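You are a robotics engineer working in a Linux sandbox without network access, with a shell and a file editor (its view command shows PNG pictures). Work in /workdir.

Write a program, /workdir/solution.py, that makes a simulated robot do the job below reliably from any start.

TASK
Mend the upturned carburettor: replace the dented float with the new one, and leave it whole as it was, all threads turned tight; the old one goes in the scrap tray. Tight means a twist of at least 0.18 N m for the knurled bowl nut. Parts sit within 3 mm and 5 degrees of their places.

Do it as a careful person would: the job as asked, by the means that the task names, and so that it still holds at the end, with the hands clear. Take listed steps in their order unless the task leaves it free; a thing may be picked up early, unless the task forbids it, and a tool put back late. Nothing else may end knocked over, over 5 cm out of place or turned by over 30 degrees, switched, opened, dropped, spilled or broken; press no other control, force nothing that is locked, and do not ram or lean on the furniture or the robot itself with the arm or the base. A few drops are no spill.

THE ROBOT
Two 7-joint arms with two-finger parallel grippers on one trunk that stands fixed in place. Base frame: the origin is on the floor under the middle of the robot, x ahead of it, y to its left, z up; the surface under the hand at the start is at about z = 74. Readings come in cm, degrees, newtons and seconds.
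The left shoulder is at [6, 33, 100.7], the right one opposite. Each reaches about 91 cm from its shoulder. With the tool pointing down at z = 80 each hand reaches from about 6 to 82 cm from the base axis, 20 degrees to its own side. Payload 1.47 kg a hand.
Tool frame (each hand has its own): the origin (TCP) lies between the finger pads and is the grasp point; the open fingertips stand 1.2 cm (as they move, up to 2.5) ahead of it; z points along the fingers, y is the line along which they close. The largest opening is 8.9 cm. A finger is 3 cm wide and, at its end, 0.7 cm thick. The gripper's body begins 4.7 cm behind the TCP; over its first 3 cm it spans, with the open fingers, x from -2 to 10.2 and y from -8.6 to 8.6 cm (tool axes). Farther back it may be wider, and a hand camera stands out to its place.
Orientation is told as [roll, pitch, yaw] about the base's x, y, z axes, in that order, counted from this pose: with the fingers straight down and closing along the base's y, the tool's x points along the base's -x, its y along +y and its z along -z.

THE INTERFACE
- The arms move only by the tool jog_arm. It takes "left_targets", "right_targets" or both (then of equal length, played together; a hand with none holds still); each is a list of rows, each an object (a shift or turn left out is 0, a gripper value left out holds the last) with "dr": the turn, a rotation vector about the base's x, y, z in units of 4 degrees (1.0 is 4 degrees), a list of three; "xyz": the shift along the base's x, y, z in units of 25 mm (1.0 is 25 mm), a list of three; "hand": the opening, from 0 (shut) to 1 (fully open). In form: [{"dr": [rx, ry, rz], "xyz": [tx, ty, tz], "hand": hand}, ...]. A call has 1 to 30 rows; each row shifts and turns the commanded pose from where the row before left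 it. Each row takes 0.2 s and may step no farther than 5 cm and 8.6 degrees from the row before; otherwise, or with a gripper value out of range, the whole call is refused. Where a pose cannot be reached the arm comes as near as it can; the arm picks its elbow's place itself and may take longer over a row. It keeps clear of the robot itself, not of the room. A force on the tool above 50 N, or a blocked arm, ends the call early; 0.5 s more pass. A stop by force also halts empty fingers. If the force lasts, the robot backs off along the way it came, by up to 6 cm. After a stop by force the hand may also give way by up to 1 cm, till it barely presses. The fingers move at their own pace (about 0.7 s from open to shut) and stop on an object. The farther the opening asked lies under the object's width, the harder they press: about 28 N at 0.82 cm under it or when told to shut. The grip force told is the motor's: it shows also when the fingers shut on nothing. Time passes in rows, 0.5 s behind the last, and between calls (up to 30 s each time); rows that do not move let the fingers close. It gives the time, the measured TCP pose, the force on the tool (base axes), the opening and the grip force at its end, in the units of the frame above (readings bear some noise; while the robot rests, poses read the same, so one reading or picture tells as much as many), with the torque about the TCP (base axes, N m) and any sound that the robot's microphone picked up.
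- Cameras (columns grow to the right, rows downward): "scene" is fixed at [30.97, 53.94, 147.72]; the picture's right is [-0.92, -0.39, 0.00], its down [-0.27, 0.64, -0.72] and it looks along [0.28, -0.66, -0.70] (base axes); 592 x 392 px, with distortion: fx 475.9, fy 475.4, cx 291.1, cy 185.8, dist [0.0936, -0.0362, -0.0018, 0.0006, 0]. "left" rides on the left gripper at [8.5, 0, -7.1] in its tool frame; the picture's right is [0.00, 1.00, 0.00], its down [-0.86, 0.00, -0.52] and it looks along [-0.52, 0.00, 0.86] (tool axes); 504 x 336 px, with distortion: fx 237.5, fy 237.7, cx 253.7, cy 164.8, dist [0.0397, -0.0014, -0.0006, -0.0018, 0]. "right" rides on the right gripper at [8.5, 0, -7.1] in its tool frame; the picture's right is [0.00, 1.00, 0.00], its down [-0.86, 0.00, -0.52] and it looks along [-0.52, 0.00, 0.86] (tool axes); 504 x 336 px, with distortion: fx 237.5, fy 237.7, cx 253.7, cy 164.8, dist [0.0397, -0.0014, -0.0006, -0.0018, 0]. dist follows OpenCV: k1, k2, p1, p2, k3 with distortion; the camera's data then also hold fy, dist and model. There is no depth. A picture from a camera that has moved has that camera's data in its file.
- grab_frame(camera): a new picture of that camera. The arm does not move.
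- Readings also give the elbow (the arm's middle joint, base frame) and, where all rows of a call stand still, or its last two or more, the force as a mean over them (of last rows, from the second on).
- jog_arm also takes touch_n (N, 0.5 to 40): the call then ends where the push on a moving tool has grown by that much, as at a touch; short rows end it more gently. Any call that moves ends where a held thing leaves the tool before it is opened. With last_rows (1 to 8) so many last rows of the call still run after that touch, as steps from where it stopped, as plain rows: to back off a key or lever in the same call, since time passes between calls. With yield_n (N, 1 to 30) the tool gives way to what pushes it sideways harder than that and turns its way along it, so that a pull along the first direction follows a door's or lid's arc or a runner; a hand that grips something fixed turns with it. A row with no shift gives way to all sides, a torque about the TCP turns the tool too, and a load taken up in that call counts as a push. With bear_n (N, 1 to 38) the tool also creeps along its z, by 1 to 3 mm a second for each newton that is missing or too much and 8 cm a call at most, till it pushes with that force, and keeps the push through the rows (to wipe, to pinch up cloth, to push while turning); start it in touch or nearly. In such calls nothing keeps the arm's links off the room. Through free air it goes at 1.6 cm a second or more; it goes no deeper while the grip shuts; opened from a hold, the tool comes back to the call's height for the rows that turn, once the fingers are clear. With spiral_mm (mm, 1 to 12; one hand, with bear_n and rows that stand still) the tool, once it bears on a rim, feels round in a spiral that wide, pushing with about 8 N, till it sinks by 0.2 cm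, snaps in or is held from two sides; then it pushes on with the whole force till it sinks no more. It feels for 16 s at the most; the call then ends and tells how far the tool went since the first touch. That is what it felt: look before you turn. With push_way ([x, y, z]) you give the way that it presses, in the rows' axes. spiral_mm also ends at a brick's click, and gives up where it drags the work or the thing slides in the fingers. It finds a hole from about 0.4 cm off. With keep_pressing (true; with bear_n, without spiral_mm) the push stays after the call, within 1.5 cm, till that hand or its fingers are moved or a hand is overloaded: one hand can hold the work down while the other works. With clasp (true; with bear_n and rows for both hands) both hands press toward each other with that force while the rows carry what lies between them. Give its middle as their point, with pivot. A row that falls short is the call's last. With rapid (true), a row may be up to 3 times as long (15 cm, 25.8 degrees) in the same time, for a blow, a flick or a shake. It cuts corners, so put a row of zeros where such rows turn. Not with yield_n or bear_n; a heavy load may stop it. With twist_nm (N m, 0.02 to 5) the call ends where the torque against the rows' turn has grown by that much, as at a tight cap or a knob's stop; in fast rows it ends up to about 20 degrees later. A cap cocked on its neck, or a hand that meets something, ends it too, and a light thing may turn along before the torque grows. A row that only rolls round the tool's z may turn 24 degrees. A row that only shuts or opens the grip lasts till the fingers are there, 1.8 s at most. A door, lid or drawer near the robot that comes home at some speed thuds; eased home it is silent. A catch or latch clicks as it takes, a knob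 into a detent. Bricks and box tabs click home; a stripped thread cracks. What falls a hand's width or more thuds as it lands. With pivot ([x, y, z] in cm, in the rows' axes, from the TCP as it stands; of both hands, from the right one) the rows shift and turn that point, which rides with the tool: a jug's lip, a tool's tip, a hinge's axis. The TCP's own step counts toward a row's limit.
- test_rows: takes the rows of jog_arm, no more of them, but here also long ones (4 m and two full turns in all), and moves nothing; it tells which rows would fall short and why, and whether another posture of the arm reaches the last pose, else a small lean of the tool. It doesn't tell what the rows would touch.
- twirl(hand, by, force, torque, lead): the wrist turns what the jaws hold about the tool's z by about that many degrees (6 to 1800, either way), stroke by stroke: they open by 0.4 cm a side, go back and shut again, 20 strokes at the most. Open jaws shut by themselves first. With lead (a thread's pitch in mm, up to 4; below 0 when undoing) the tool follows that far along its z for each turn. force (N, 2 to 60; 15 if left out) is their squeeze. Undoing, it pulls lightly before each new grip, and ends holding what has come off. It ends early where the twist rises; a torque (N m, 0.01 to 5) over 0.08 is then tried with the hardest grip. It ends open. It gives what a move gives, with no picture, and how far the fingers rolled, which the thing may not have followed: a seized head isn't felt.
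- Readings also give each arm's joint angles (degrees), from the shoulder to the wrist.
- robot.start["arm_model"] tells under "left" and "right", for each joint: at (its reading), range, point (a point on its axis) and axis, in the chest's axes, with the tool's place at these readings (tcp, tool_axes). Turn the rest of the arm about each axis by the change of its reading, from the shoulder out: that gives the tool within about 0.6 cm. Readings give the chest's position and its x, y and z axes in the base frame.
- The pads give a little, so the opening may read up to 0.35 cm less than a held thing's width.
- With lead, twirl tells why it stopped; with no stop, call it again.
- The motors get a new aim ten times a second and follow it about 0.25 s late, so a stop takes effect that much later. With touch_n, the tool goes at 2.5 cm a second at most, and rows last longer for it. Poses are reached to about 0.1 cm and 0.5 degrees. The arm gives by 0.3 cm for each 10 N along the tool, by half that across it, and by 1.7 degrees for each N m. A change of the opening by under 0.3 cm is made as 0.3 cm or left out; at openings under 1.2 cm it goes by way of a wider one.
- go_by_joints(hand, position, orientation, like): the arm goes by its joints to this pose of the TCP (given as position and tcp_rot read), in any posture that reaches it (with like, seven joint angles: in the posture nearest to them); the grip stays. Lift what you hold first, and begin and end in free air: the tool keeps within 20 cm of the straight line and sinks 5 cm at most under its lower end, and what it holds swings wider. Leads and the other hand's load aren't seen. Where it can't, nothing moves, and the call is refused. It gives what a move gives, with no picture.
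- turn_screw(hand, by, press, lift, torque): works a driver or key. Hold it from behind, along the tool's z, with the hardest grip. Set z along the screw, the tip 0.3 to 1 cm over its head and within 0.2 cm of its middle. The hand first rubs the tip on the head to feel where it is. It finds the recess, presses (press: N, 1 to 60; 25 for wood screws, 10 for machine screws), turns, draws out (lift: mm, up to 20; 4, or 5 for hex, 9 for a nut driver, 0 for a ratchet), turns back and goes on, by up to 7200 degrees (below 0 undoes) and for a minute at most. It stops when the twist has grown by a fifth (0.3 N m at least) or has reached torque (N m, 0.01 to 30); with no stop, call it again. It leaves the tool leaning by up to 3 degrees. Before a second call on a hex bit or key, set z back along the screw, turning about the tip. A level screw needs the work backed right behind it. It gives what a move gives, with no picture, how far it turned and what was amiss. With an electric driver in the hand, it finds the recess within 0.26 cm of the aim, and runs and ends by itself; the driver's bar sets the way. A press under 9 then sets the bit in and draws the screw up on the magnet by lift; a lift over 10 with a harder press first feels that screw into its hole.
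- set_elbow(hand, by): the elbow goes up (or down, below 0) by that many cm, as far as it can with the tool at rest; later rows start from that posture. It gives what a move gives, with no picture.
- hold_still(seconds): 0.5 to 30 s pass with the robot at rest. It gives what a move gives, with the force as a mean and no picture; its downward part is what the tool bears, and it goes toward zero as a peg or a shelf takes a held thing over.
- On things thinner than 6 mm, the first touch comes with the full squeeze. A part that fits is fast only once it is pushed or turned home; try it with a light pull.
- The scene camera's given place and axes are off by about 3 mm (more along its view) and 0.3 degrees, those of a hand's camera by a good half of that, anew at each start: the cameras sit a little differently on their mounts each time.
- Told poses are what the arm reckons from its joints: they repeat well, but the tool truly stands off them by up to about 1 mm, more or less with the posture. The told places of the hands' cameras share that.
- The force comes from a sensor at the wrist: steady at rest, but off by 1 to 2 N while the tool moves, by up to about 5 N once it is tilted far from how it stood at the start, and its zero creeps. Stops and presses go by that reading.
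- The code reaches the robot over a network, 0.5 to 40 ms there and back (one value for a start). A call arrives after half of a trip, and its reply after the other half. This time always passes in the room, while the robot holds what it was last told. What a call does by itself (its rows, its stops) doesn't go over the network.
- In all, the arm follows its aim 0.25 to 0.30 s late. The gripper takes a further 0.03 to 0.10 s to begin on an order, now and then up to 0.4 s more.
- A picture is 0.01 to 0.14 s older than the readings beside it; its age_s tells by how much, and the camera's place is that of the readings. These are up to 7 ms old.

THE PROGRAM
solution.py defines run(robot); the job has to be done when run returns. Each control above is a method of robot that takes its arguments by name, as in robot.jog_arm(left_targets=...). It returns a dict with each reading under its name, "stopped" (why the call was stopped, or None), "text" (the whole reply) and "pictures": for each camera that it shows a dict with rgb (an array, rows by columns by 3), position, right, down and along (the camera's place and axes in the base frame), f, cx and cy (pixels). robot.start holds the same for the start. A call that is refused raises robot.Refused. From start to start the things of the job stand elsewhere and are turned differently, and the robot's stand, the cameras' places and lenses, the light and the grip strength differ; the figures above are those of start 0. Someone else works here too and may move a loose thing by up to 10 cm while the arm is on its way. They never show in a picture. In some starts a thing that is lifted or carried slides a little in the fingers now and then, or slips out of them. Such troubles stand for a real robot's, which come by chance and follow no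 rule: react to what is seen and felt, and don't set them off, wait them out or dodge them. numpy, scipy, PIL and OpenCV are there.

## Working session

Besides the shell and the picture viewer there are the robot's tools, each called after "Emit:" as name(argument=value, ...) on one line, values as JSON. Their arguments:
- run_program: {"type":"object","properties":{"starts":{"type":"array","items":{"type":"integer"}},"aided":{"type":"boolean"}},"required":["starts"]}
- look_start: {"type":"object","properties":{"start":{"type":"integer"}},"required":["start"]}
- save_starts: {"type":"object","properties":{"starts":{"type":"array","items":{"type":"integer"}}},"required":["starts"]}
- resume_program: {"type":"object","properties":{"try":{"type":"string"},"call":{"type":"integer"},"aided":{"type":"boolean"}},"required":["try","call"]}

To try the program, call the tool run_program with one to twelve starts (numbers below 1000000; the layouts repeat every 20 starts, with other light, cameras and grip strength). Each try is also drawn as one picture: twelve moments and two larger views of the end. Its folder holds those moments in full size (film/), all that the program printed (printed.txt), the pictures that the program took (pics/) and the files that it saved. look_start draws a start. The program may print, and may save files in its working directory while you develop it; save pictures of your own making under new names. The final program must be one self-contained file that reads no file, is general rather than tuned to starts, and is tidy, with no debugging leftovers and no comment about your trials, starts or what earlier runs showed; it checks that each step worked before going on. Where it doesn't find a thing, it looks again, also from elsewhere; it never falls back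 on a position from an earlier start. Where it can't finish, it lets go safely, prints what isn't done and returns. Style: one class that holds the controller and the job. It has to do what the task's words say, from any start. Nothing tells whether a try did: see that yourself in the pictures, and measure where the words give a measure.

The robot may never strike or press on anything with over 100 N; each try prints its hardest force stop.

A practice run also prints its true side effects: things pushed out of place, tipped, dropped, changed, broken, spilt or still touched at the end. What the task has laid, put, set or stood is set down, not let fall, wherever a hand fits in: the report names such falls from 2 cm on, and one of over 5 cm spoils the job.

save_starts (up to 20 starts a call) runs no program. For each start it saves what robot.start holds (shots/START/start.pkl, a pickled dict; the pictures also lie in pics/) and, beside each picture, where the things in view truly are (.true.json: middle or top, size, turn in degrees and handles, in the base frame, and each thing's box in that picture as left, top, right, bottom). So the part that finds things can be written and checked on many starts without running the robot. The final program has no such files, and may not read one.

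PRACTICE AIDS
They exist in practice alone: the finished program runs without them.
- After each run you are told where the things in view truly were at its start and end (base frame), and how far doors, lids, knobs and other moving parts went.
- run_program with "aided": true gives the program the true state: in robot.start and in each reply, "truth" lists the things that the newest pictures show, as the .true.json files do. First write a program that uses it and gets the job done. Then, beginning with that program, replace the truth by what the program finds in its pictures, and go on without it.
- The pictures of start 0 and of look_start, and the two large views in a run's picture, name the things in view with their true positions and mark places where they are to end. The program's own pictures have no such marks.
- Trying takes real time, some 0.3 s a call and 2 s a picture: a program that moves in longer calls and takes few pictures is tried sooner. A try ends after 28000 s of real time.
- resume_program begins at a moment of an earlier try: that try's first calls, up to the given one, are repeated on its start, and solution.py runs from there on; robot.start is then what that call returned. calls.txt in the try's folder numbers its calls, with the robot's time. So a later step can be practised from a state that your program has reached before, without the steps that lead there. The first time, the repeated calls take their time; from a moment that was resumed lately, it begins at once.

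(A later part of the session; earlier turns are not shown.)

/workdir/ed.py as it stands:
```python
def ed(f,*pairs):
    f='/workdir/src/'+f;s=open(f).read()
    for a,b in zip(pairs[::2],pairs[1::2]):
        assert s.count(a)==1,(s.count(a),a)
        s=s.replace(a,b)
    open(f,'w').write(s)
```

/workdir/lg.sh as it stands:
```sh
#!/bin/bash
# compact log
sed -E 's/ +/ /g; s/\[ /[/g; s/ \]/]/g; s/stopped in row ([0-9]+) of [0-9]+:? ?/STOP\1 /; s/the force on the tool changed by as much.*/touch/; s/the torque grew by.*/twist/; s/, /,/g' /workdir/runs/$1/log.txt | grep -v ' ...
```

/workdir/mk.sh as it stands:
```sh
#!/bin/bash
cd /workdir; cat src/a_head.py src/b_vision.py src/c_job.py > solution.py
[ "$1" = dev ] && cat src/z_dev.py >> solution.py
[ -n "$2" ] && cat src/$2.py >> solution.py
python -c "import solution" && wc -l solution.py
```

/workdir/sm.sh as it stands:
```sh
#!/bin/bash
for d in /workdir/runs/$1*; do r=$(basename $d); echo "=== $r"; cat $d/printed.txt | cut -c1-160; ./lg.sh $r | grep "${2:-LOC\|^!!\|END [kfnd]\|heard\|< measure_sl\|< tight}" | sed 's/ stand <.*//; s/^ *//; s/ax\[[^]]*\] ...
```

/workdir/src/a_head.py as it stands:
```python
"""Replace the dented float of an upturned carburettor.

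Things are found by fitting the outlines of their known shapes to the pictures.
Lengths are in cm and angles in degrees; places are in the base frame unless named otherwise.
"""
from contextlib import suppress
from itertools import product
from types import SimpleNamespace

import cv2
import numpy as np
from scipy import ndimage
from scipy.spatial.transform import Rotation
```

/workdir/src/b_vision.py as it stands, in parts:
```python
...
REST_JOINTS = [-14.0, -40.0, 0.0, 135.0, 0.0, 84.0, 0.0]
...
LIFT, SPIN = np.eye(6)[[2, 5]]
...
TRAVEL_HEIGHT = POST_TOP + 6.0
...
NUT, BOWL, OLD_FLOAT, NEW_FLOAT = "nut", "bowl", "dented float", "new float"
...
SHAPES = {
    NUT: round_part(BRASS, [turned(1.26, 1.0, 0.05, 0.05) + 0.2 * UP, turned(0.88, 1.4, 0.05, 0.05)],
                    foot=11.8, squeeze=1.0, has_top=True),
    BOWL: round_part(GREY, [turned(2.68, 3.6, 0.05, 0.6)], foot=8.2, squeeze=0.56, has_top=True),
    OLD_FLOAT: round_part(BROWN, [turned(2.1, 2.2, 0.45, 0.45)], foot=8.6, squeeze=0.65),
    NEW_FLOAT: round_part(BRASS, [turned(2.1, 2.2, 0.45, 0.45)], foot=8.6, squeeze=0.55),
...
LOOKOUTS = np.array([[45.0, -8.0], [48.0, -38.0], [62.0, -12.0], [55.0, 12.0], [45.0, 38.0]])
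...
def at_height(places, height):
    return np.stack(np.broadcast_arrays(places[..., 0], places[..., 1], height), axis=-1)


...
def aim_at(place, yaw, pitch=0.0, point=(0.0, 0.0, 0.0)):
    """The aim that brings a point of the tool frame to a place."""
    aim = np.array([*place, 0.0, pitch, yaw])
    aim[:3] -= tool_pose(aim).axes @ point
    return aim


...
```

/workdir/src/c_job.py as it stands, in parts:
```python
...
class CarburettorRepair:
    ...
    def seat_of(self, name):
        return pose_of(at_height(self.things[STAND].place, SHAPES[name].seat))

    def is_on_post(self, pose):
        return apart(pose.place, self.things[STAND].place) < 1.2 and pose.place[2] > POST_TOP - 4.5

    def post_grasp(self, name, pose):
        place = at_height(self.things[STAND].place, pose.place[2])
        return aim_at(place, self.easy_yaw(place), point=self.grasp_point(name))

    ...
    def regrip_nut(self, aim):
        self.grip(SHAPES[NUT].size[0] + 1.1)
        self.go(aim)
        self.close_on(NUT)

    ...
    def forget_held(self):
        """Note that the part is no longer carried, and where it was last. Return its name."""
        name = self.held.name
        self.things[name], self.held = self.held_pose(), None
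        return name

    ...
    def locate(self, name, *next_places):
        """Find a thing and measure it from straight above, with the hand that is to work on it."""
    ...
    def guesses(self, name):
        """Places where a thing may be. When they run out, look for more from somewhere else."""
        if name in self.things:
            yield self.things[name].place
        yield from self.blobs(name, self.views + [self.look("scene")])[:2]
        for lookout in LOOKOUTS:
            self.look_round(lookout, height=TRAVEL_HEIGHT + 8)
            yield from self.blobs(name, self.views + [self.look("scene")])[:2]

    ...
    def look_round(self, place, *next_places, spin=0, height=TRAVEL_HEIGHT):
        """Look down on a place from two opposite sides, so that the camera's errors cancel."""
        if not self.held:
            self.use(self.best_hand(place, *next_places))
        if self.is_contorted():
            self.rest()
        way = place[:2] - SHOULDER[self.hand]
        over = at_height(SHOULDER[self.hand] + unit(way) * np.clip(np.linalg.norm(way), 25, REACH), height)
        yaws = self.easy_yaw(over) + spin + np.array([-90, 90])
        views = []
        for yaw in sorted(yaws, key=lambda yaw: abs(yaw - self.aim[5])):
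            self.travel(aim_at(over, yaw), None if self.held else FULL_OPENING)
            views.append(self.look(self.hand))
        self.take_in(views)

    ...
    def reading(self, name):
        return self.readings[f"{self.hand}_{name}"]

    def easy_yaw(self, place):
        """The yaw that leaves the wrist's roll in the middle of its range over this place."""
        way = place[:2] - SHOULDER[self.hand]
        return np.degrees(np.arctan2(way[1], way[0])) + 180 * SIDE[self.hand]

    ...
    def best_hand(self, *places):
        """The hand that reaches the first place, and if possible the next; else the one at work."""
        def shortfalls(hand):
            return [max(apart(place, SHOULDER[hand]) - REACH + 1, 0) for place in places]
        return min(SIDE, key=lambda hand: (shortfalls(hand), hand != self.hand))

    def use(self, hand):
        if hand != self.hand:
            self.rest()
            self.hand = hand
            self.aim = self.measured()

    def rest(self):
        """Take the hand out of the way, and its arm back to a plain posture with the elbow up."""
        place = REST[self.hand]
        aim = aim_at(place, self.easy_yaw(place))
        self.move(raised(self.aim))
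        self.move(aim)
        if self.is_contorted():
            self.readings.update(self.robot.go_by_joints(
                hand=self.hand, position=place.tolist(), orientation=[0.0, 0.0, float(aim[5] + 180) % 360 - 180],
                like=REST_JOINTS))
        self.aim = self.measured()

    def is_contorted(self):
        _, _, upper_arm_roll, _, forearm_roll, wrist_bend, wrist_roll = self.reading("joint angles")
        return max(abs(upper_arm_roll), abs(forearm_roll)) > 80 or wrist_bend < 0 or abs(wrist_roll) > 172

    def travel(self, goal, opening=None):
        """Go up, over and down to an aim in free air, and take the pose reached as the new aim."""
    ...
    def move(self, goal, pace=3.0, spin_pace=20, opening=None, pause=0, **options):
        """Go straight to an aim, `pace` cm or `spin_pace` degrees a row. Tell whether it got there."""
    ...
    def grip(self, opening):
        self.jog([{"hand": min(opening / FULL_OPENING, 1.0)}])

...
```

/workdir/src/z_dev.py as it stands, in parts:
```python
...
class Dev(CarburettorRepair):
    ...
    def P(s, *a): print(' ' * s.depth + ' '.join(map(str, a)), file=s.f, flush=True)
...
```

Emit:
run_program(starts=[41,42,43,44,48,50], aided=true)

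```text
start 41: the program ran to its end; ended at 562 s after 311 calls; force stops 0; side effects: none; picture: runs/015_start41/film.png
truly, at the start (base frame, cm): upturned carburettor middle [60.9, -11.8, 82.2], turned -76.0 degrees; new float middle [64.5, 0.5, 76.9], turned -16.0 degrees; float bowl middle [60.9, -11.8, 85.8], turned -76.0 degrees; knurled bowl nut middle [60.9, -11.8, 88.3], turned -76.0 degrees; scrap tray top [59.4, 10.8, 76.2], turned -86.0 degrees; scrap tray middle [59.4, 10.8, 77.1], turned -86.0 degrees; carburettor board middle [61.1, -6.0, 74.9], turned -86.0 degrees
truly, at the end (base frame, cm): upturned carburettor middle [60.9, -11.8, 82.2], turned -76.0 degrees; float bowl middle [61.0, -11.8, 85.8], turned 83.0 degrees; knurled bowl nut middle [60.9, -11.8, 88.3], turned 175.0 degrees; dented float middle [59.4, 10.9, 77.3], turned 128.0 degrees; scrap tray top [59.4, 10.8, 76.2], turned -86.0 degrees
The carburettor is mended.

start 42: the program ran to its end; ended at 616 s after 325 calls; force stops 0; side effects: none; picture: runs/015_start42/film.png
truly, at the start (base frame, cm): upturned carburettor middle [57.5, 2.3, 82.2], turned -97.0 degrees; new float middle [62.9, -14.0, 76.9], turned 42.0 degrees; float bowl middle [57.5, 2.3, 85.8], turned -97.0 degrees; knurled bowl nut middle [57.5, 2.3, 88.3], turned -97.0 degrees; scrap tray top [59.7, 16.8, 76.2], turned -94.0 degrees; carburettor board middle [59.1, 0.0, 74.9], turned -94.0 degrees; scrap tray middle [59.7, 16.8, 77.1], turned -94.0 degrees
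truly, at the end (base frame, cm): upturned carburettor middle [57.5, 2.3, 82.2], turned -97.0 degrees; float bowl middle [57.6, 2.3, 85.8], turned 173.0 degrees; knurled bowl nut middle [57.5, 2.3, 88.3], turned 152.0 degrees; dented float middle [59.8, 16.8, 77.3], turned -8.0 degrees; scrap tray top [59.7, 16.8, 76.2], turned -94.0 degrees
Trying to fit the new float: the new float slipped out of the fingers
Trying to fit the bowl: it found no way there; nothing moved
The carburettor is mended.

start 43: the program ran to its end; ended at 525 s after 280 calls; force stops 0; side effects: none; picture: runs/015_start43/film.png
truly, at the start (base frame, cm): upturned carburettor middle [60.6, -3.6, 82.2], turned -94.0 degrees; new float middle [72.1, -23.3, 76.9], turned -70.0 degrees; float bowl middle [60.6, -3.6, 85.8], turned -94.0 degrees; knurled bowl nut middle [60.6, -3.6, 88.3], turned -94.0 degrees; scrap tray top [57.8, 14.6, 76.2], turned -82.0 degrees; carburettor board middle [60.6, -2.0, 74.9], turned -82.0 degrees; scrap tray middle [57.8, 14.6, 77.1], turned -82.0 degrees
truly, at the end (base frame, cm): upturned carburettor middle [60.6, -3.6, 82.2], turned -94.0 degrees; float bowl middle [60.6, -3.6, 85.8], turned 63.0 degrees; knurled bowl nut middle [60.6, -3.6, 88.3], turned 145.0 degrees; dented float middle [57.8, 14.6, 77.3], turned 0.0 degrees; scrap tray top [57.7, 14.6, 76.2], turned -82.0 degrees
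Trying to screw the nut on tight: the nut is no longer where it was seen
The carburettor is mended.

start 44: the program ran to its end; ended at 661 s after 379 calls; force stops 0; side effects: none; picture: runs/015_start44/film.png
truly, at the start (base frame, cm): upturned carburettor middle [52.9, -6.5, 82.2], turned -88.0 degrees; new float middle [51.1, -29.6, 76.0], turned 41.0 degrees; float bowl middle [52.9, -6.5, 85.8], turned -88.0 degrees; knurled bowl nut middle [52.9, -6.5, 88.3], turned -88.0 degrees; scrap tray top [53.1, 12.8, 76.2], turned -90.0 degrees; scrap tray middle [53.1, 12.8, 77.1], turned -90.0 degrees; carburettor board middle [53.5, -4.0, 74.9], turned -90.0 degrees
truly, at the end (base frame, cm): upturned carburettor middle [52.9, -6.6, 82.2], turned -88.0 degrees; new float middle [53.0, -6.5, 85.5], turned -66.0 degrees; float bowl middle [52.9, -6.6, 85.8], turned 51.0 degrees; knurled bowl nut middle [52.9, -6.6, 88.3], turned 153.0 degrees; dented float middle [53.2, 12.8, 77.3], turned 7.0 degrees; scrap tray top [53.1, 12.8, 76.2], turned -90.0 degrees; scrap tray middle [53.1, 12.8, 77.1], turned -90.0 degrees
Trying to take the bowl off: the bowl slipped out of the fingers
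Trying to fit the new float: the new float slipped out of the fingers
Trying to screw the nut on tight: the nut slipped out of the fingers
Trying to screw the nut on tight: the nut slipped out of the fingers
The carburettor is mended.

start 48: the program ran to its end; ended at 542 s after 299 calls; force stops 0; side effects: none; picture: runs/015_start48/film.png
truly, at the start (base frame, cm): upturned carburettor middle [62.5, 1.0, 82.2], turned -98.0 degrees; new float middle [70.7, -24.9, 76.1], turned 61.0 degrees; float bowl middle [62.5, 1.0, 85.8], turned -98.0 degrees; knurled bowl nut middle [62.5, 1.0, 88.3], turned -98.0 degrees; scrap tray top [61.6, 17.3, 76.2], turned -95.0 degrees; scrap tray middle [61.6, 17.3, 77.1], turned -95.0 degrees; carburettor board middle [60.7, 0.5, 74.9], turned -95.0 degrees
truly, at the end (base frame, cm): upturned carburettor middle [62.3, 0.9, 82.2], turned -98.0 degrees; float bowl middle [62.3, 0.9, 85.8], turned 62.0 degrees; knurled bowl nut middle [62.3, 0.9, 88.3], turned 149.0 degrees; dented float middle [61.6, 17.2, 77.3], turned -5.0 degrees; scrap tray top [61.5, 17.2, 76.2], turned -95.0 degrees
The carburettor is mended.

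start 50: the program ran to its end; ended at 537 s after 287 calls; force stops 0; side effects: none; picture: runs/015_start50/film.png
truly, at the start (base frame, cm): upturned carburettor middle [58.0, -3.2, 82.2], turned -80.0 degrees; new float middle [62.5, -25.8, 76.1], turned 4.0 degrees; float bowl middle [58.0, -3.2, 85.8], turned -80.0 degrees; knurled bowl nut middle [58.0, -3.2, 88.3], turned -80.0 degrees; scrap tray top [57.6, 16.8, 76.2], turned -95.0 degrees; scrap tray middle [57.6, 16.8, 77.1], turned -95.0 degrees; carburettor board middle [56.6, 0.1, 74.9], turned -95.0 degrees
truly, at the end (base frame, cm): upturned carburettor middle [58.1, -3.2, 82.2], turned -80.0 degrees; float bowl middle [58.1, -3.3, 85.8], turned 106.0 degrees; knurled bowl nut middle [58.1, -3.2, 88.3], turned 155.0 degrees; dented float middle [57.8, 16.7, 77.3], turned 17.0 degrees; scrap tray top [57.7, 16.8, 76.2], turned -95.0 degrees; yellow duster middle [60.9, -54.3, 76.2], its own corners [[66.8, -52.0, 74.5], [71.5, -58.4, 75.7], [55.9, -48.4, 78.3], [60.4, -45.3, 74.1]], 20% lying open; scrap tray middle [57.7, 16.8, 77.1], turned -95.0 degrees
The carburettor is mended.
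```

```bash
cd /workdir; ./sm.sh 015 '^!!\|END [kfnd]\|heard\|< measure_sl\|< tight\|HELD' 230 | sed 's/F \[.*\] M//'; ls runs/015_start41
```

```text
=== 015_start41
The carburettor is mended.
HELD dented float true-believed [-0. -0. -0.08] tilt 0
HELD dented float true-believed [-0.01 -0. -0.16] tilt 0
< measure_slide 0.165
HELD new float true-believed [0.1 -0.04 0.06] tilt 0
HELD new float true-believed [0.08 0.04 0.03] tilt 1
< measure_slide 0.029
HELD new float true-believed [-0.01 -0.03 0.05] tilt 0
HELD bowl true-believed [0.01 -0. 0.05] tilt 0
HELD bowl true-believed [-0.01 -0.07 0.05] tilt 0
< measure_slide 0.001
HELD bowl true-believed [0.04 -0.01 -0.03] tilt 0
HELD nut true-believed [0. -0.03 0.01] tilt 0
HELD nut true-believed [0.11 -0.08 -0.04] tilt 1
< measure_slide 0.158
HELD nut true-believed [0.04 0.01 -0.03] tilt 0
< tighten_nut 0.280
END new float [61.0,-11.8,85.5] 166.0 0
END float bowl [61.0,-11.8,85.8] 83.0 0
END knurled bowl nut [60.9,-11.8,88.3] 175.0 0
END dented float [59.4,10.9,77.3] 128.0 0
=== 015_start42
Trying to fit the new float: the new float slipped out of the fingers
Trying to fit the bowl: it found no way there; nothing moved
The carburettor is mended.
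HELD dented float true-believed [-0.04 0.06 0.03] tilt 0
HELD dented float true-believed [0.08 0.05 0.01] tilt 1
< measure_slide 0.032
J 252.5/719 r 8 [59.72 -4.5 94.51 -0.3 0.1 -62.5]  -0.01 w 3.61 0.0 j [-14,45,64,80,-40,80,-67] e 120 stopped in row 4 (right hand): the held thing left the tool; the commanded pose is now the measured one ['hea
!! fit RuntimeError('the new float slipped out of the fingers')
HELD new float true-believed [0.03 -0.1 0.01] tilt 1
HELD new float true-believed [0.02 -0.05 0.06] tilt 0
< measure_slide 0.031
HELD new float true-believed [0.06 -0.11 0.04] tilt 1
!! fit Refused('it found no way there; nothing moved')
HELD bowl true-believed [0.01 -0.11 0.06] tilt 0
HELD bowl true-believed [-0. -0.12 0.01] tilt 0
< measure_slide 0.028
HELD bowl true-believed [0.07 -0.11 0.04] tilt 0
HELD nut true-believed [0. -0.03 -0.2] tilt 0
HELD nut true-believed [0.12 -0.13 -0.55] tilt 0
< measure_slide 0.695
HELD nut true-believed [-0.09 -0.01 0.15] tilt 0
< tighten_nut 0.310
END new float [57.5,2.4,85.5] 171.0 0
END float bowl [57.6,2.3,85.8] 173.0 0
END knurled bowl nut [57.5,2.3,88.3] 152.0 0
END dented float [59.8,16.8,77.3] -8.0 0
=== 015_start43
Trying to screw the nut on tight: the nut is no longer where it was seen
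The carburettor is mended.
HELD dented float true-believed [0.03 0.02 -0.05] tilt 0
HELD dented float true-believed [0.02 -0.07 -0.] tilt 1
< measure_slide 0.087
HELD new float true-believed [0.1 -0.15 0.07] tilt 0
HELD new float true-believed [0.06 -0.07 0.06] tilt 0
< measure_slide 0.109
HELD new float true-believed [0.06 -0.12 0.08] tilt 0
HELD bowl true-believed [0.14 -0.23 -0.02] tilt 0
HELD bowl true-believed [0.03 0.04 0.03] tilt 0
< measure_slide 0.101
HELD bowl true-believed [-0.02 0.03 0.04] tilt 0
!! screw_nut_on RuntimeError('the nut is no longer where it was seen')
HELD nut true-believed [0.04 -0.17 0.03] tilt 0
HELD nut true-believed [0.05 -0.06 0.06] tilt 0
< measure_slide 0.059
HELD nut true-believed [0.11 -0.17 -0.16] tilt 0
< tighten_nut 0.250
END new float [60.6,-3.5,85.5] 130.0 0
END float bowl [60.6,-3.6,85.8] 63.0 0
END knurled bowl nut [60.6,-3.6,88.3] 145.0 0
END dented float [57.8,14.6,77.3] 0.0 0
=== 015_start44
Trying to take the bowl off: the bowl slipped out of the fingers
Trying to fit the new float: the new float slipped out of the fingers
Trying to screw the nut on tight: the nut slipped out of the fingers
Trying to screw the nut on tight: the nut slipped out of the fingers
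The carburettor is mended.
J 166.7/436 r 9 [38.08 -16.38 83.84 -0.1 -0.3 -152.4]  0.01 w 4.85 0.1 j [12,-8,16,149,4,39,-3] e 130 stopped in row 6 (right hand): the held thing left the tool; the commanded pose is now the measured one ['heard
!! set_aside RuntimeError('the bowl slipped out of the fingers')
HELD dented float true-believed [-0.06 0.01 -0.1] tilt 0
HELD dented float true-believed [-0.07 0. -0.1] tilt 0
< measure_slide 0.154
!! fit RuntimeError('the new float slipped out of the fingers')
HELD new float true-believed [-0.02 0.05 0.05] tilt 0
HELD new float true-believed [-0.07 0.02 0.01] tilt 1
< measure_slide 0.035
HELD new float true-believed [-0.05 0.05 -0.] tilt 0
HELD bowl true-believed [-0.06 0.01 0.01] tilt 0
HELD bowl true-believed [0. 0.05 0.08] tilt 1
< measure_slide 0.027
HELD bowl true-believed [-0.02 -0.01 0.07] tilt 1
!! screw_nut_on RuntimeError('the nut slipped out of the fingers')
J 406.4/987 r 8 [33. -40. 106.04 0.1 -0.4 -194.5]  0.0 w 1.55 0.0 j [-113,70,139,131,-40,108,50] e 115 stopped in row 1 (right hand): the held thing left the tool; the commanded pose is now the measured one ['h
J 492.4/1183 r 5 [38.11 -7.66 94.06 -0.4 -26.7 -260.1]  -0.02 w 1.48 0.1 j [5,-16,21,141,40,53,82] e 130 stopped in row 5 (right hand): the held thing left the tool; the commanded pose is now the measured one [
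!! screw_nut_on RuntimeError('the nut slipped out of the fingers')
HELD nut true-believed [-0.02 0.12 -0.06] tilt 0
HELD nut true-believed [0.05 -0.02 -0.05] tilt 0
< measure_slide 0.054
HELD nut true-believed [0.01 -0.02 -0.05] tilt 0
< tighten_nut 0.290
END new float [53.0,-6.5,85.5] -66.0 0
END float bowl [52.9,-6.6,85.8] 51.0 0
END knurled bowl nut [52.9,-6.6,88.3] 153.0 0
END dented float [53.2,12.8,77.3] 7.0 0
=== 015_start48
The carburettor is mended.
HELD dented float true-believed [0.03 0.03 0.03] tilt 0
HELD dented float true-believed [0.01 0.13 0.07] tilt 0
< measure_slide 0.033
HELD new float true-believed [0.07 0.02 0.08] tilt 0
HELD new float true-believed [-0.09 0.09 0.01] tilt 0
< measure_slide 0.057
HELD new float true-believed [-0. 0.17 -0.01] tilt 0
HELD bowl true-believed [0.02 0.01 -0.05] tilt 0
HELD bowl true-believed [-0.01 0.07 -0.15] tilt 0
< measure_slide 0.180
HELD bowl true-believed [-0.07 0.08 -0.12] tilt 1
HELD nut true-believed [0.08 0.01 0.07] tilt 1
HELD nut true-believed [0.01 0.14 -0.01] tilt 1
< measure_slide 0.111
HELD nut true-believed [0.05 0.05 0.04] tilt 0
< tighten_nut 0.280
END new float [62.3,1.0,85.5] -117.0 0
END float bowl [62.3,0.9,85.8] 62.0 0
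END knurled bowl nut [62.3,0.9,88.3] 149.0 0
END dented float [61.6,17.2,77.3] -5.0 0
=== 015_start50
The carburettor is mended.
HELD dented float true-believed [0.03 0.03 -0.06] tilt 0
HELD dented float true-believed [0.01 -0.05 -0.06] tilt 0
< measure_slide 0.082
HELD new float true-believed [0.02 0.05 -0.01] tilt 0
HELD new float true-believed [0.03 -0.01 0.04] tilt 0
< measure_slide 0.035
HELD new float true-believed [0.03 0.01 0.08] tilt 0
HELD bowl true-believed [-0.06 0.05 -0.07] tilt 0
HELD bowl true-believed [0.05 -0.01 -0.06] tilt 0
< measure_slide 0.066
HELD bowl true-believed [-0. -0.06 -0.1] tilt 0
HELD nut true-believed [0. -0. 0.05] tilt 1
HELD nut true-believed [0.02 0.1 -0.01] tilt 1
< measure_slide 0.038
HELD nut true-believed [0.02 -0.01 0.07] tilt 1
< tighten_nut 0.360
END new float [58.1,-3.2,85.5] 174.0 0
END float bowl [58.1,-3.3,85.8] 106.0 0
END knurled bowl nut [58.1,-3.2,88.3] 155.0 0
END dented float [57.8,16.7,77.3] 17.0 0
calls.txt
film
film.png
log.txt
meta.pkl
pics
printed.txt
solution.py
```

View /workdir/runs/015_start44/film.png

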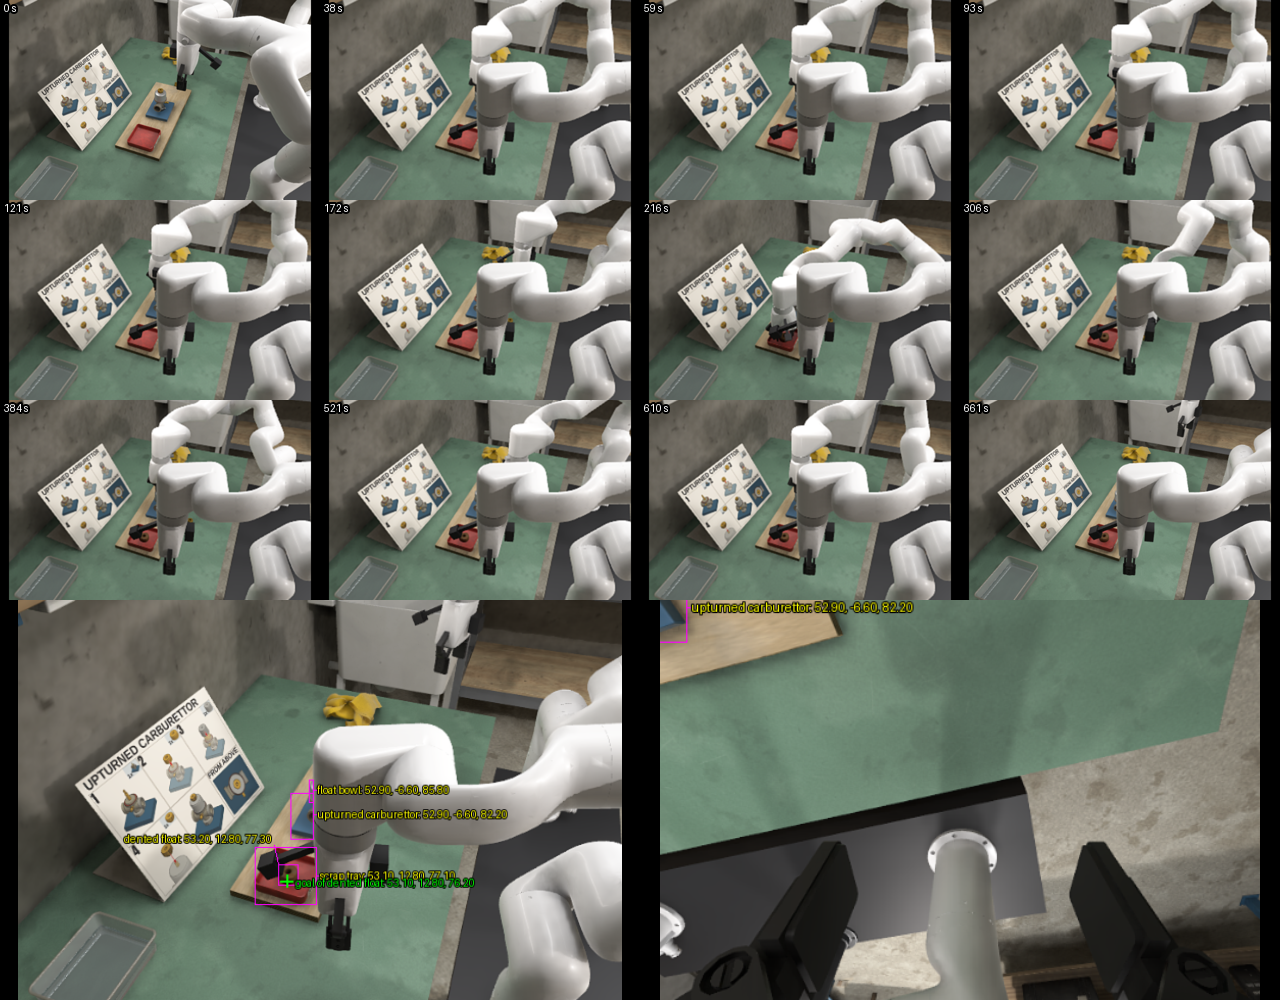

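```bash
cd /workdir && ./lg.sh 015_start42 | grep -B8 -A12 "!! rest" | cut -c1-220; echo; ./lg.sh 015_start44 | awk '/> screw_nut_on/{n++} n>=1' | grep -v '^ *>' | head -30 | cut -c1-250; grep -c go_by runs/015*/calls.txt; for r in runs/015*; do ./lg.sh $(basename $r) | awk '/> tighten_nut/{n=1} n==1; /< tighten/{n=0}' | grep -o 'M [-0-9.]* w [0-9.]*' | tail -n +3 | tr '\n' ' '; echo; done
```

```text
 < approach [43.07 -6.47 76.59 0. 0. -234.41]
 J 325.9/887 r 14 {'touch_n': 5} [43.1 -6.48 76.41 0.1 0. -234.2] F [-0.5,-0.5,-0.1] M 0.0 w 7.0 0.0 j [-95,-28,131,130,36,37,64] e 125 
 J 327.4/891 r 1 [43.1 -6.5 76.51 0. 0. -234.2] F [-0.5,-0.4,-0.1] M 0.0 w 5.39 17.0 j [-94,-28,131,130,36,37,64] e 125 
 J 330.8/897 r 14 {'touch_n': 7} [43.04 -6.48 82.09 0. 0. -234.2] F [-0.3,-0.5,-0.7] M -0.01 w 5.39 16.5 j [-86,-20,121,130,26,42,71] e 127 
 > locate carburettor 
 > rest 
 J 332.3/903 r 5 [43.07 -6.43 94.52 0.1 0.1 -234.2] F [-0.3,-0.4,-0.1] M -0.01 w 5.39 16.1 j [-69,4,106,122,-5,59,94] e 130 
 J 335.5/912 r 13 [32.97 -40.03 105.95 0.3 0. -194.5] F [-0.3,-0.4,-0.5] M -0.01 w 5.39 16.8 j [-112,70,139,131,-41,109,51] e 114 
 !! rest Refused('it found no way there; nothing moved')
 !! look_round Refused('it found no way there; nothing moved')
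 !! locate Refused('it found no way there; nothing moved')
 !! fetch Refused('it found no way there; nothing moved')
!! fit Refused('it found no way there; nothing moved')
> let_go 
 J 337.7/917 r 8 [33. -39.99 105.94 0.3 0. -194.5] F [-0.4,-0.5,-0.6] M -0.01 w 5.39 16.8 j [-112,70,139,131,-41,109,51] e 114 
 > rest 
 J 338.5/918 r 1 [33. -39.99 105.94 0.3 0. -194.5] F [-0.2,-0.6,-0.6] M 0.0 w 5.39 17.2 j [-112,70,139,131,-41,109,51] e 114 
 J 339.2/920 r 1 [33. -40. 105.93 -0.2 0.1 -194.5] F [-0.1,-0.4,-0.3] M 0.0 w 5.39 16.3 j [-112,71,139,131,-41,108,51] e 114 
 !! rest Refused('it found no way there; nothing moved')
 !! look_round Refused('it found no way there; nothing moved')
 > rest 
 J 340.0/923 r 1 [33. -40. 105.93 -0.2 0.1 -194.5] F [-0.1,-0.3,-0.5] M 0.0 w 5.39 16.4 j [-112,71,139,131,-41,108,51] e 114 
 J 340.8/925 r 1 [33. -40. 105.93 -0.2 0.1 -194.5] F [-0.2,-0.4,-0.4] M -0.01 w 5.39 16.0 j [-112,71,139,131,-41,108,51] e 114 
 !! rest Refused('it found no way there; nothing moved')
 !! look_round Refused('it found no way there; nothing moved')
 J 346.0/938 r 23 {'touch_n': 2} [33.06 -40. 102.01 -0.2 0.1 -194.5] F [-0.3,-0.4,-0.3] M -0.01 w 5.39 16.6 j [-114,74,136,138,-44,105,52] e 112 
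 J 351.1/951 r 23 {'touch_n': 2} [33.08 -39.99 98.18 -0.2 0.1 -194.5] F [-0.3,-0.5,-0.6] M 0.0 w 5.39 16.9 j [-116,77,132,143,-48,102,52] e 111 
 J 356.3/963 r 23 {'touch_n': 2} [33. -40. 94.24 -0.2 0.1 -194.5] F [-0.5,-0.3,-0.5] M -0.01 w 5.39 16.7 j [-117,79,126,148,-53,98,52] e 109 
 J 361.5/975 r 23 {'touch_n': 2} [33.05 -40.02 90.33 -0.2 0.1 -194.5] F [-0.2,-0.4,-0.6] M 0.01 w 5.39 16.8 j [-119,80,120,153,-58,94,52] e 108 
 J 366.7/987 r 23 {'touch_n': 2} [33.06 -40. 86.47 -0.2 0.1 -194.5] F [-0.4,-0.4,-0.5] M 0.0 w 5.39 16.5 j [-120,81,113,156,-65,90,52] e 107 
 J 371.8/999 r 23 {'touch_n': 2} [33.03 -40.03 82.52 -0.2 0. -194.5] F [-0.3,-0.8,-0.5] M 0.0 w 5.39 16.9 j [-121,81,105,159,-73,87,53] e 106 
 J 377.0/1012 r 23 {'touch_n': 2} [33.05 -40. 78.59 -0.2 0.1 -194.5] F [-0.2,-0.3,-0.5] M 0.0 w 5.39 16.1 j [-121,81,96,160,-81,84,54] e 106 
 J 380.4/1021 r 23 {'touch_n': 2} [33.04 -40.01 76.51 -0.2 0.1 -194.5] F [-0.2,-0.8,0.2] M 0.0 w 5.39 16.8 j [-120,80,91,160,-86,81,54] e 106 stopped in row 14 (right hand): touch
 J 381.4/1023 r 1 [33.04 -40.01 76.51 -0.2 0.1 -194.5] F [-0.2,-0.6,-0.1] M 0.01 w 6.4 0.0 j [-120,80,91,160,-86,81,54] e 106 
 J 382.3/1024 r 1 [33.04 -40.01 76.51 -0.2 0.1 -194.5] F [-0.1,-0.5,-0.1] M 0.0 w 7.39 0.1 j [-120,80,91,160,-86,81,54] e 106 
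 J 385.5/1031 r 13 [33.05 -39.98 94.6 -0.1 0.1 -194.5] F [-0.2,-0.4,-0.1] M -0.01 w 7.39 0.0 j [-118,78,127,148,-52,98,52] e 110 

 J 385.3/938 r 1 [52.92 -6.63 94.59 -0.1 0.2 -60.9] F [-0.9,-0.2,-0.5] M 0.0 w 1.89 0.0 j [-31,38,77,100,-39,74,-64] e 123 
 J 387.3/941 r 7 [38.01 -6.45 94.67 0.1 0. -50.4] F [-0.7,-0.2,-0.4] M 0.01 w 8.88 0.1 j [-58,36,109,128,-36,69,-61] e 126 
 J 390.1/946 r 11 [38. -6.4 94.51 -0.2 0.1 -230.5] F [-0.7,-0.2,-0.3] M 0.01 w 8.88 0.0 j [-90,13,132,130,-12,59,100] e 130 
 < find_part <[38.07 -6.44 74.7] ax[0. 0. 1.] m0.69 s1.64>
 LOC nut <[38.07 -6.44 74.7] ax[0. 0. 1.] m0.69 s1.64> tilt 0 err [0.07 -0.04 -0.] true tilt 0 stand <[53.12 -6.6 76.6] ax[0. 0. 1.] m0.57 s0.93>
 < first_feasible [38.07 -6.44 76.88 0. 0. -245.36]
 J 392.4/953 r 2 [38.03 -6.52 94.62 0.3 0. -245.4] F [-0.6,-0.2,-0.5] M -0.01 w 4.14 0.1 j [-91,13,133,130,-11,60,114] e 130 
 J 395.0/957 r 10 [38.05 -6.48 79.76 0. 0.2 -245.3] F [-0.8,-0.1,-0.4] M -0.01 w 4.14 0.2 j [-92,-11,133,140,14,34,94] e 129 
 < find_part <[38.04 -6.46 74.7] ax[0. 0. 1.] m0.88 s2.48>
 < approach [38.07 -6.44 76.88 0. 0. -245.36]
 J 398.2/964 r 8 {'touch_n': 5} [38.09 -6.43 76.85 0. -0.2 -245.2] F [-0.2,-0.3,-0.3] M 0.01 w 4.14 0.1 j [-96,-17,137,139,24,30,88] e 128 
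 J 399.2/966 r 1 [38.06 -6.4 76.95 0. -0.3 -245.3] F [-0.7,-0.2,-0.4] M 0.0 w 2.59 26.0 j [-95,-17,137,139,24,30,88] e 128 
 J 401.6/972 r 9 {'touch_n': 7} [38.08 -6.41 80.29 0. -0.3 -245.3] F [-0.6,-0.3,-1.0] M 0.0 w 2.59 26.4 j [-90,-11,130,139,15,35,94] e 129 
 J 403.1/977 r 5 [38.04 -6.43 94.56 0.1 -0.2 -245.3] F [-0.8,-0.1,-0.9] M 0.0 w 2.59 26.6 j [-90,13,132,130,-11,60,114] e 130 
 J 406.1/985 r 12 [32.98 -40. 106.02 0.1 -0.4 -194.4] F [-0.7,-0.3,-0.9] M -0.01 w 1.92 2.7 j [-113,70,139,131,-40,108,50] e 115 
 !! rest RuntimeError('the nut slipped out of the fingers')
 !! look_round RuntimeError('the nut slipped out of the fingers')
 !! locate RuntimeError('the nut slipped out of the fingers')
 !! fetch RuntimeError('the nut slipped out of the fingers')
!! screw_nut_on RuntimeError('the nut slipped out of the fingers')
 J 406.4/987 r 8 [33. -40. 106.04 0.1 -0.4 -194.5] F [-0.8,-0.2,-0.6] M 0.0 w 1.55 0.0 j [-113,70,139,131,-40,108,50] e 115 stopped in row 1 (right hand): the held thing left the tool; the commanded pose is now the measured one ['heard: thud']
 J 407.4/989 r 1 [33.01 -39.99 106.04 0.1 -0.4 -194.5] F [-0.9,-0.1,-0.5] M 0.0 w 2.55 0.1 j [-113,70,139,131,-40,108,50] e 115 
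 J 408.1/990 r 1 [33.01 -39.99 106.04 0.1 -0.4 -194.5] F [-0.9,-0.2,-0.4] M 0.0 w 2.55 0.1 j [-113,70,139,131,-40,108,50] e 115 
 J 408.9/991 r 1 [33.01 -39.99 106.04 0.1 -0.4 -194.5] F [-0.9,-0.1,-0.6] M 0.0 w 2.55 0.1 j [-113,70,139,131,-40,108,50] e 115 
 J 409.7/992 r 1 [33.01 -39.98 106.05 -0.2 0.1 -194.5] F [-0.6,-0.1,-0.3] M 0.0 w 2.55 0.1 j [-113,70,139,131,-40,108,50] e 114 
 J 416.7/1003 r 14 [32.93 -39.97 94.58 0.2 -0.2 -104.6] F [-0.7,-0.3,-0.6] M 0.0 w 8.88 0.0 j [8,-41,-20,154,-14,66,-77] e 126 
 J 419.5/1009 r 11 [32.97 -39.99 94.6 0.1 0.1 -284.7] F [-0.6,-0.3,-0.4] M 0.0 w 8.88 0.0 j [-33,-40,16,153,11,66,80] e 126 
 < find_part None
 J 424.0/1022 r 12 [20.48 -65.53 94.56 -0.1 0. -335.6] F [-0.7,-0.3,-0.3] M 0.0 w 8.88 0.1 j [-62,-21,-4,141,-1,59,91] e 130 
 J 426.8/1028 r 11 [20.53 -65.52 94.57 0.1 0.1 -156.1] F [-0.4,-0.3,-0.4] M 0.0 w 8.88 0.0 j [-34,-24,-30,141,-13,61,-78] e 129 
runs/015_start41/calls.txt:0
runs/015_start42/calls.txt:2
runs/015_start43/calls.txt:1
runs/015_start44/calls.txt:1
runs/015_start48/calls.txt:1
runs/015_start50/calls.txt:2
M 0.0 w 3.64 M 0.01 w 2.59 M 0.17 w 2.59 M 0.14 w 2.59 M 0.14 w 2.56 M 0.07 w 2.56 M 0.11 w 2.52 M 0.19 w 2.52 M 0.21 w 2.52 M 0.28 w 2.52 M 0.0 w 3.64 
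M 0.0 w 3.63 M 0.01 w 2.6 M 0.18 w 2.6 M 0.17 w 2.6 M 0.2 w 2.6 M 0.18 w 2.6 M 0.13 w 2.6 M 0.11 w 2.55 M 0.04 w 2.55 M 0.16 w 2.53 M 0.23 w 2.53 M 0.31 w 2.53 M -0.01 w 3.63 
M 0.0 w 3.65 M -0.01 w 2.57 M 0.2 w 2.57 M 0.25 w 2.57 M 0.2 w 2.59 M -0.01 w 3.59 
M 0.01 w 3.63 M 0.0 w 2.59 M 0.12 w 2.59 M 0.18 w 2.59 M 0.14 w 2.59 M 0.11 w 2.55 M 0.05 w 2.55 M 0.17 w 2.52 M 0.21 w 2.52 M 0.3 w 2.52 M 0.01 w 3.63 
M 0.0 w 3.64 M 0.0 w 2.6 M 0.11 w 2.6 M 0.19 w 2.6 M 0.2 w 2.6 M 0.19 w 2.6 M 0.14 w 2.56 M 0.1 w 2.56 M 0.08 w 2.52 M 0.19 w 2.52 M 0.23 w 2.52 M 0.28 w 2.52 M -0.01 w 3.64 
M 0.0 w 3.64 M -0.01 w 2.56 M 0.05 w 2.56 M 0.1 w 2.52 M 0.14 w 2.52 M 0.15 w 2.52 M 0.19 w 2.52 M 0.23 w 2.52 M 0.24 w 2.52 M 0.36 w 2.56 M 0.01 w 3.64 
```

```bash
cd /workdir && ./sm.sh 015_start44 'LOC\|< first\|^!!' | cut -c1-140; ./sm.sh 015_start42 'LOC new\|^!!' ; ./sm.sh 015_start43 'LOC nut\|^!!'; python - <<'E'
import re,glob
for f in sorted(glob.glob('/workdir/runs/015*/log.txt')):
    o=[];ctx=''
    for l in open(f):
        if l.strip().startswith('>'): ctx=l.split()[1]
        m=re.search(r'F \[(.*?)\]',l)
        if m:
            F=[float(x) for x in m[1].split(',')];o.append((sum(x*x for x in F)**.5,F,ctx))
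    print(f,[x[1:] for x in sorted(o)[-4:]])
E
```

```text
=== 015_start44
Trying to take the bowl off: the bowl slipped out of the fingers
Trying to fit the new float: the new float slipped out of the fingers
Trying to screw the nut on tight: the nut slipped out of the fingers
Trying to screw the nut on tight: the nut slipped out of the fingers
The carburettor is mended.
LOC nut <[52.98 -6.58 88.3]  m0.82 s1.71> tilt 0 err [0.08 -0.08 0.] true tilt 0
< first_feasible [38. -6.5 77.16 0. 0. -40.37]
LOC bowl <[52.96 -6.6 85.8]  m0.74 s1.49> tilt 0 err [0.06 -0.1 0.] true tilt 0
< first_feasible [38.06 -16.47 76.92 0. -0.2 -152.72]
!! set_aside RuntimeError('the bowl slipped out of the fingers')
LOC bowl <[39.04 -17.58 75.8]  m0.71 s1.50> tilt 0 err [0.04 0.02 -0.] true tilt 0
LOC dented float <[52.97 -6.58 85.5]  m0.64 s1.36> tilt 0 err [0.07 -0.08 -0.] true tilt 0
LOC scrap tray <[53.24 12.72 77.1]  m0.73 s1.57> tilt 0 err [0.14 -0.08 0.] true tilt 0
< first_feasible [53.18 12.8 79.24 0. -0.1 -55.94]
LOC dented float <[53.27 12.73 77.3]  m0.82 s1.69> tilt 0 err [0.07 -0.07 -0.] true tilt 0
LOC new float <[51.11 -29.67 75.9]  m0.87 s1.76> tilt 34 err [0.01 -0.07 -0.1] true tilt 37
< first_feasible [51.07 -30.64 77.24 0. 36. -92.66]
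!! fit RuntimeError('the new float slipped out of the fingers')
LOC new float <[51.81 -32.35 76.1]  m0.85 s1.74> tilt 90 err [0.01 -0.05 -0.] true tilt 90
< first_feasible [52.87 -32.84 77.27 0. 45. -24.7]
< first_feasible [37.11 4.53 77.11 0. -36. -30.86]
LOC new float <[38.29 3.85 75.1]  m0.78 s1.67> tilt 0 err [0.09 -0.05 -0.] true tilt 0
< first_feasible [38.29 3.85 76.76 0. 0. -221.23]
LOC carburettor <[52.98 -6.58 76.6]  m0.75 s1.52> tilt 0 err [0.08 -0.08 -5.6] true tilt 0
LOC bowl <[39.03 -17.57 75.8]  m0.69 s1.51> tilt 0 err [0.03 0.03 -0.] true tilt 0
< first_feasible [39.03 -17.57 76.59 0. 0. -214.96]
LOC carburettor <[52.99 -6.6 76.6]  m0.73 s1.47> tilt 0 err [0.09 -0.1 -5.6] true tilt 0
LOC nut <[38.07 -6.44 74.7]  m0.69 s1.64> tilt 0 err [0.07 -0.04 -0.] true tilt 0
< first_feasible [38.07 -6.44 76.88 0. 0. -245.36]
!! screw_nut_on RuntimeError('the nut slipped out of the fingers')
LOC nut <[20.81 -65.04 74.7]  m0.85 s1.80> tilt 0 err [0.01 -0.04 -0.] true tilt 180
< first_feasible [21.21 -65.08 76.88 0. 0. -185.2]
< first_feasible [22.15 -64.4 76.78 0. 54. -335.21]
< first_feasible [37.66 -4.49 77.21 0. -36. -80.37]
LOC nut <[37.94 -6.6 75.28]  m0.79 s1.64> tilt 92 err [0.04 -0. -0.02] true tilt 90
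< first_feasible [38.11 -7.58 77.23 0. -27. -260.21]
< first_feasible [37.85 -9.04 76.72 0. 63. -265.49]
!! screw_nut_on RuntimeError('the nut slipped out of the fingers')
LOC nut <[37.47 -4.95 74.7]  m0.79 s1.74> tilt 0 err [0.07 -0.05 -0.] true tilt 0
< first_feasible [37.47 -4.95 76.88 0. 0. -228.29]
LOC carburettor <[52.98 -6.58 76.6]  m0.73 s1.47> tilt 0 err [0.08 -0.08 -5.6] true tilt 0
LOC dented float <[53.27 12.73 77.3]  m0.81 s1.69> tilt 0 err [0.07 -0.07 -0.] true tilt 0
=== 015_start42
Trying to fit the new float: the new float slipped out of the fingers
Trying to fit the bowl: it found no way there; nothing moved
The carburettor is mended.
LOC new float <[62.89 -13.93 76.9]  m0.87 s1.75> tilt 0 err [-0.01 0.07 0.] true tilt 0
!! fit RuntimeError('the new float slipped out of the fingers')
LOC new float <[61.08 -9.11 76.9]  m0.85 s1.71> tilt 0 err [-0.02 0.09 -0.] true tilt 0
!! fit Refused('it found no way there; nothing moved')
=== 015_start43
Trying to screw the nut on tight: the nut is no longer where it was seen
The carburettor is mended.
LOC nut <[60.55 -3.51 88.3]  m0.76 s1.65> tilt 0 err [-0.05 0.09 0.] true tilt 0
LOC nut <[45.92 -5.5 74.7]  m0.75 s1.66> tilt 0 err [-0.08 0.1 -0.] true tilt 0
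!! screw_nut_on RuntimeError('the nut is no longer where it was seen')
LOC nut <[41.8 3.43 74.7]  m0.90 s1.82> tilt 0 err [-0.1 0.03 -0.] true tilt 0
/workdir/runs/015_start41/log.txt [([-2.8, -1.3, 1.4], 'unscrew_nut'), ([-1.3, -3.2, 0.8], 'unscrew_nut'), ([-1.6, -3.5, 0.2], 'unscrew_nut'), ([-0.4, -3.4, -2.5], 'unscrew_nut')]
/workdir/runs/015_start42/log.txt [([0.6, -3.3, -0.2], 'start_thread'), ([1.7, -0.1, -3.2], 'unscrew_nut'), ([2.0, -0.8, -3.0], 'unscrew_nut'), ([-1.8, -2.3, 2.8], 'start_thread')]
/workdir/runs/015_start43/log.txt [([2.2, -1.5, -1.1], 'unscrew_nut'), ([-1.0, -0.4, 3.0], 'start_thread'), ([2.8, -0.4, -1.6], 'unscrew_nut'), ([1.6, 2.1, -2.0], 'start_thread')]
/workdir/runs/015_start44/log.txt [([-1.7, 2.3, 1.7], 'start_thread'), ([-0.6, 3.2, -0.8], 'start_thread'), ([-1.4, 2.9, 1.5], 'start_thread'), ([0.0, 2.9, -2.6], 'unscrew_nut')]
/workdir/runs/015_start48/log.txt [([2.5, 0.8, -4.1], 'first_feasible'), ([2.2, 0.8, -4.4], 'first_feasible'), ([2.6, 0.8, -4.2], 'first_feasible'), ([2.3, 0.9, -4.5], 'first_feasible')]
/workdir/runs/015_start50/log.txt [([0.6, 3.5, 0.1], 'start_thread'), ([-3.5, 0.4, 1.6], 'start_thread'), ([-0.3, 3.9, 0.0], 'start_thread'), ([-3.5, 0.9, 1.7], 'start_thread')]
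```

```bash
cd /workdir && python - <<'E'
from ed import ed
ed('c_job.py','''            self.use(self.best_hand(place, *next_places))
        if self.is_contorted():
            self.rest()
''','''            self.use(self.best_hand(place, *next_places))
            if self.is_contorted():
                self.rest()
''',
'''            self.readings.update(self.robot.go_by_joints(
                hand=self.hand, position=place.tolist(), orientation=[0.0, 0.0, float(aim[5] + 180) % 360 - 180],
                like=REST_JOINTS))
''','''            with suppress(self.robot.Refused):
                self.readings.update(self.robot.go_by_joints(
                    hand=self.hand, position=place.tolist(), like=REST_JOINTS,
                    orientation=[0.0, 0.0, float(aim[5] + 180) % 360 - 180]))
''',
'''[:2]
        for lookout in LOOKOUTS:''','''[:2]
        if STAND in self.things:
            yield self.things[STAND].place
        for lookout in LOOKOUTS:''')
E
cat > src/xb.py <<'E'

Dev0 = Dev
class Dev(Dev0):
    def attempt(s, label, step, *a):
        s.pending = 1; s.label = label
        if not hasattr(s, 'rng'): s.rng = np.random.default_rng(int(s.robot.start['left_position'][0] * 1e4))
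        return super().attempt(label, step, *a)
    def lift_clear(s):
        super().lift_clear()
        if s.pending:
            s.pending = 0
            a = s.rng.uniform(0, 2 * np.pi); r = s.rng.uniform(0, 5)
            s.travel(aim_at(at_height(s.things[STAND].place[:2] + r * np.array([np.cos(a), np.sin(a)]), TRAVEL_HEIGHT - 1), s.easy_yaw(s.things[STAND].place)))
            name = s.forget_held(); s.P('DROP', name, round(r, 1), round(np.degrees(a)))
            s.grip(SHAPES[name].size[0] + 1); raise RuntimeError('test drop ' + name)
    def breakaway(s):
        seated = s.post_grasp(NUT, s.seat_of(NUT)); s.travel(seated + LIFT * 3, 4); s.regrip_nut(seated); M = []
        for _ in range(24): s.move(s.aim + SPIN * 1.5); M.append(s.reading('moment')[2])
        s.P('BREAK', M); s.grip(4)
    def mend(s):
        super().mend()
        if s.is_on_post(s.things[NUT]): s.locate(NUT); s.breakaway(); s.rest()
E
./mk.sh dev xb
```

```text
1185 solution.py
```

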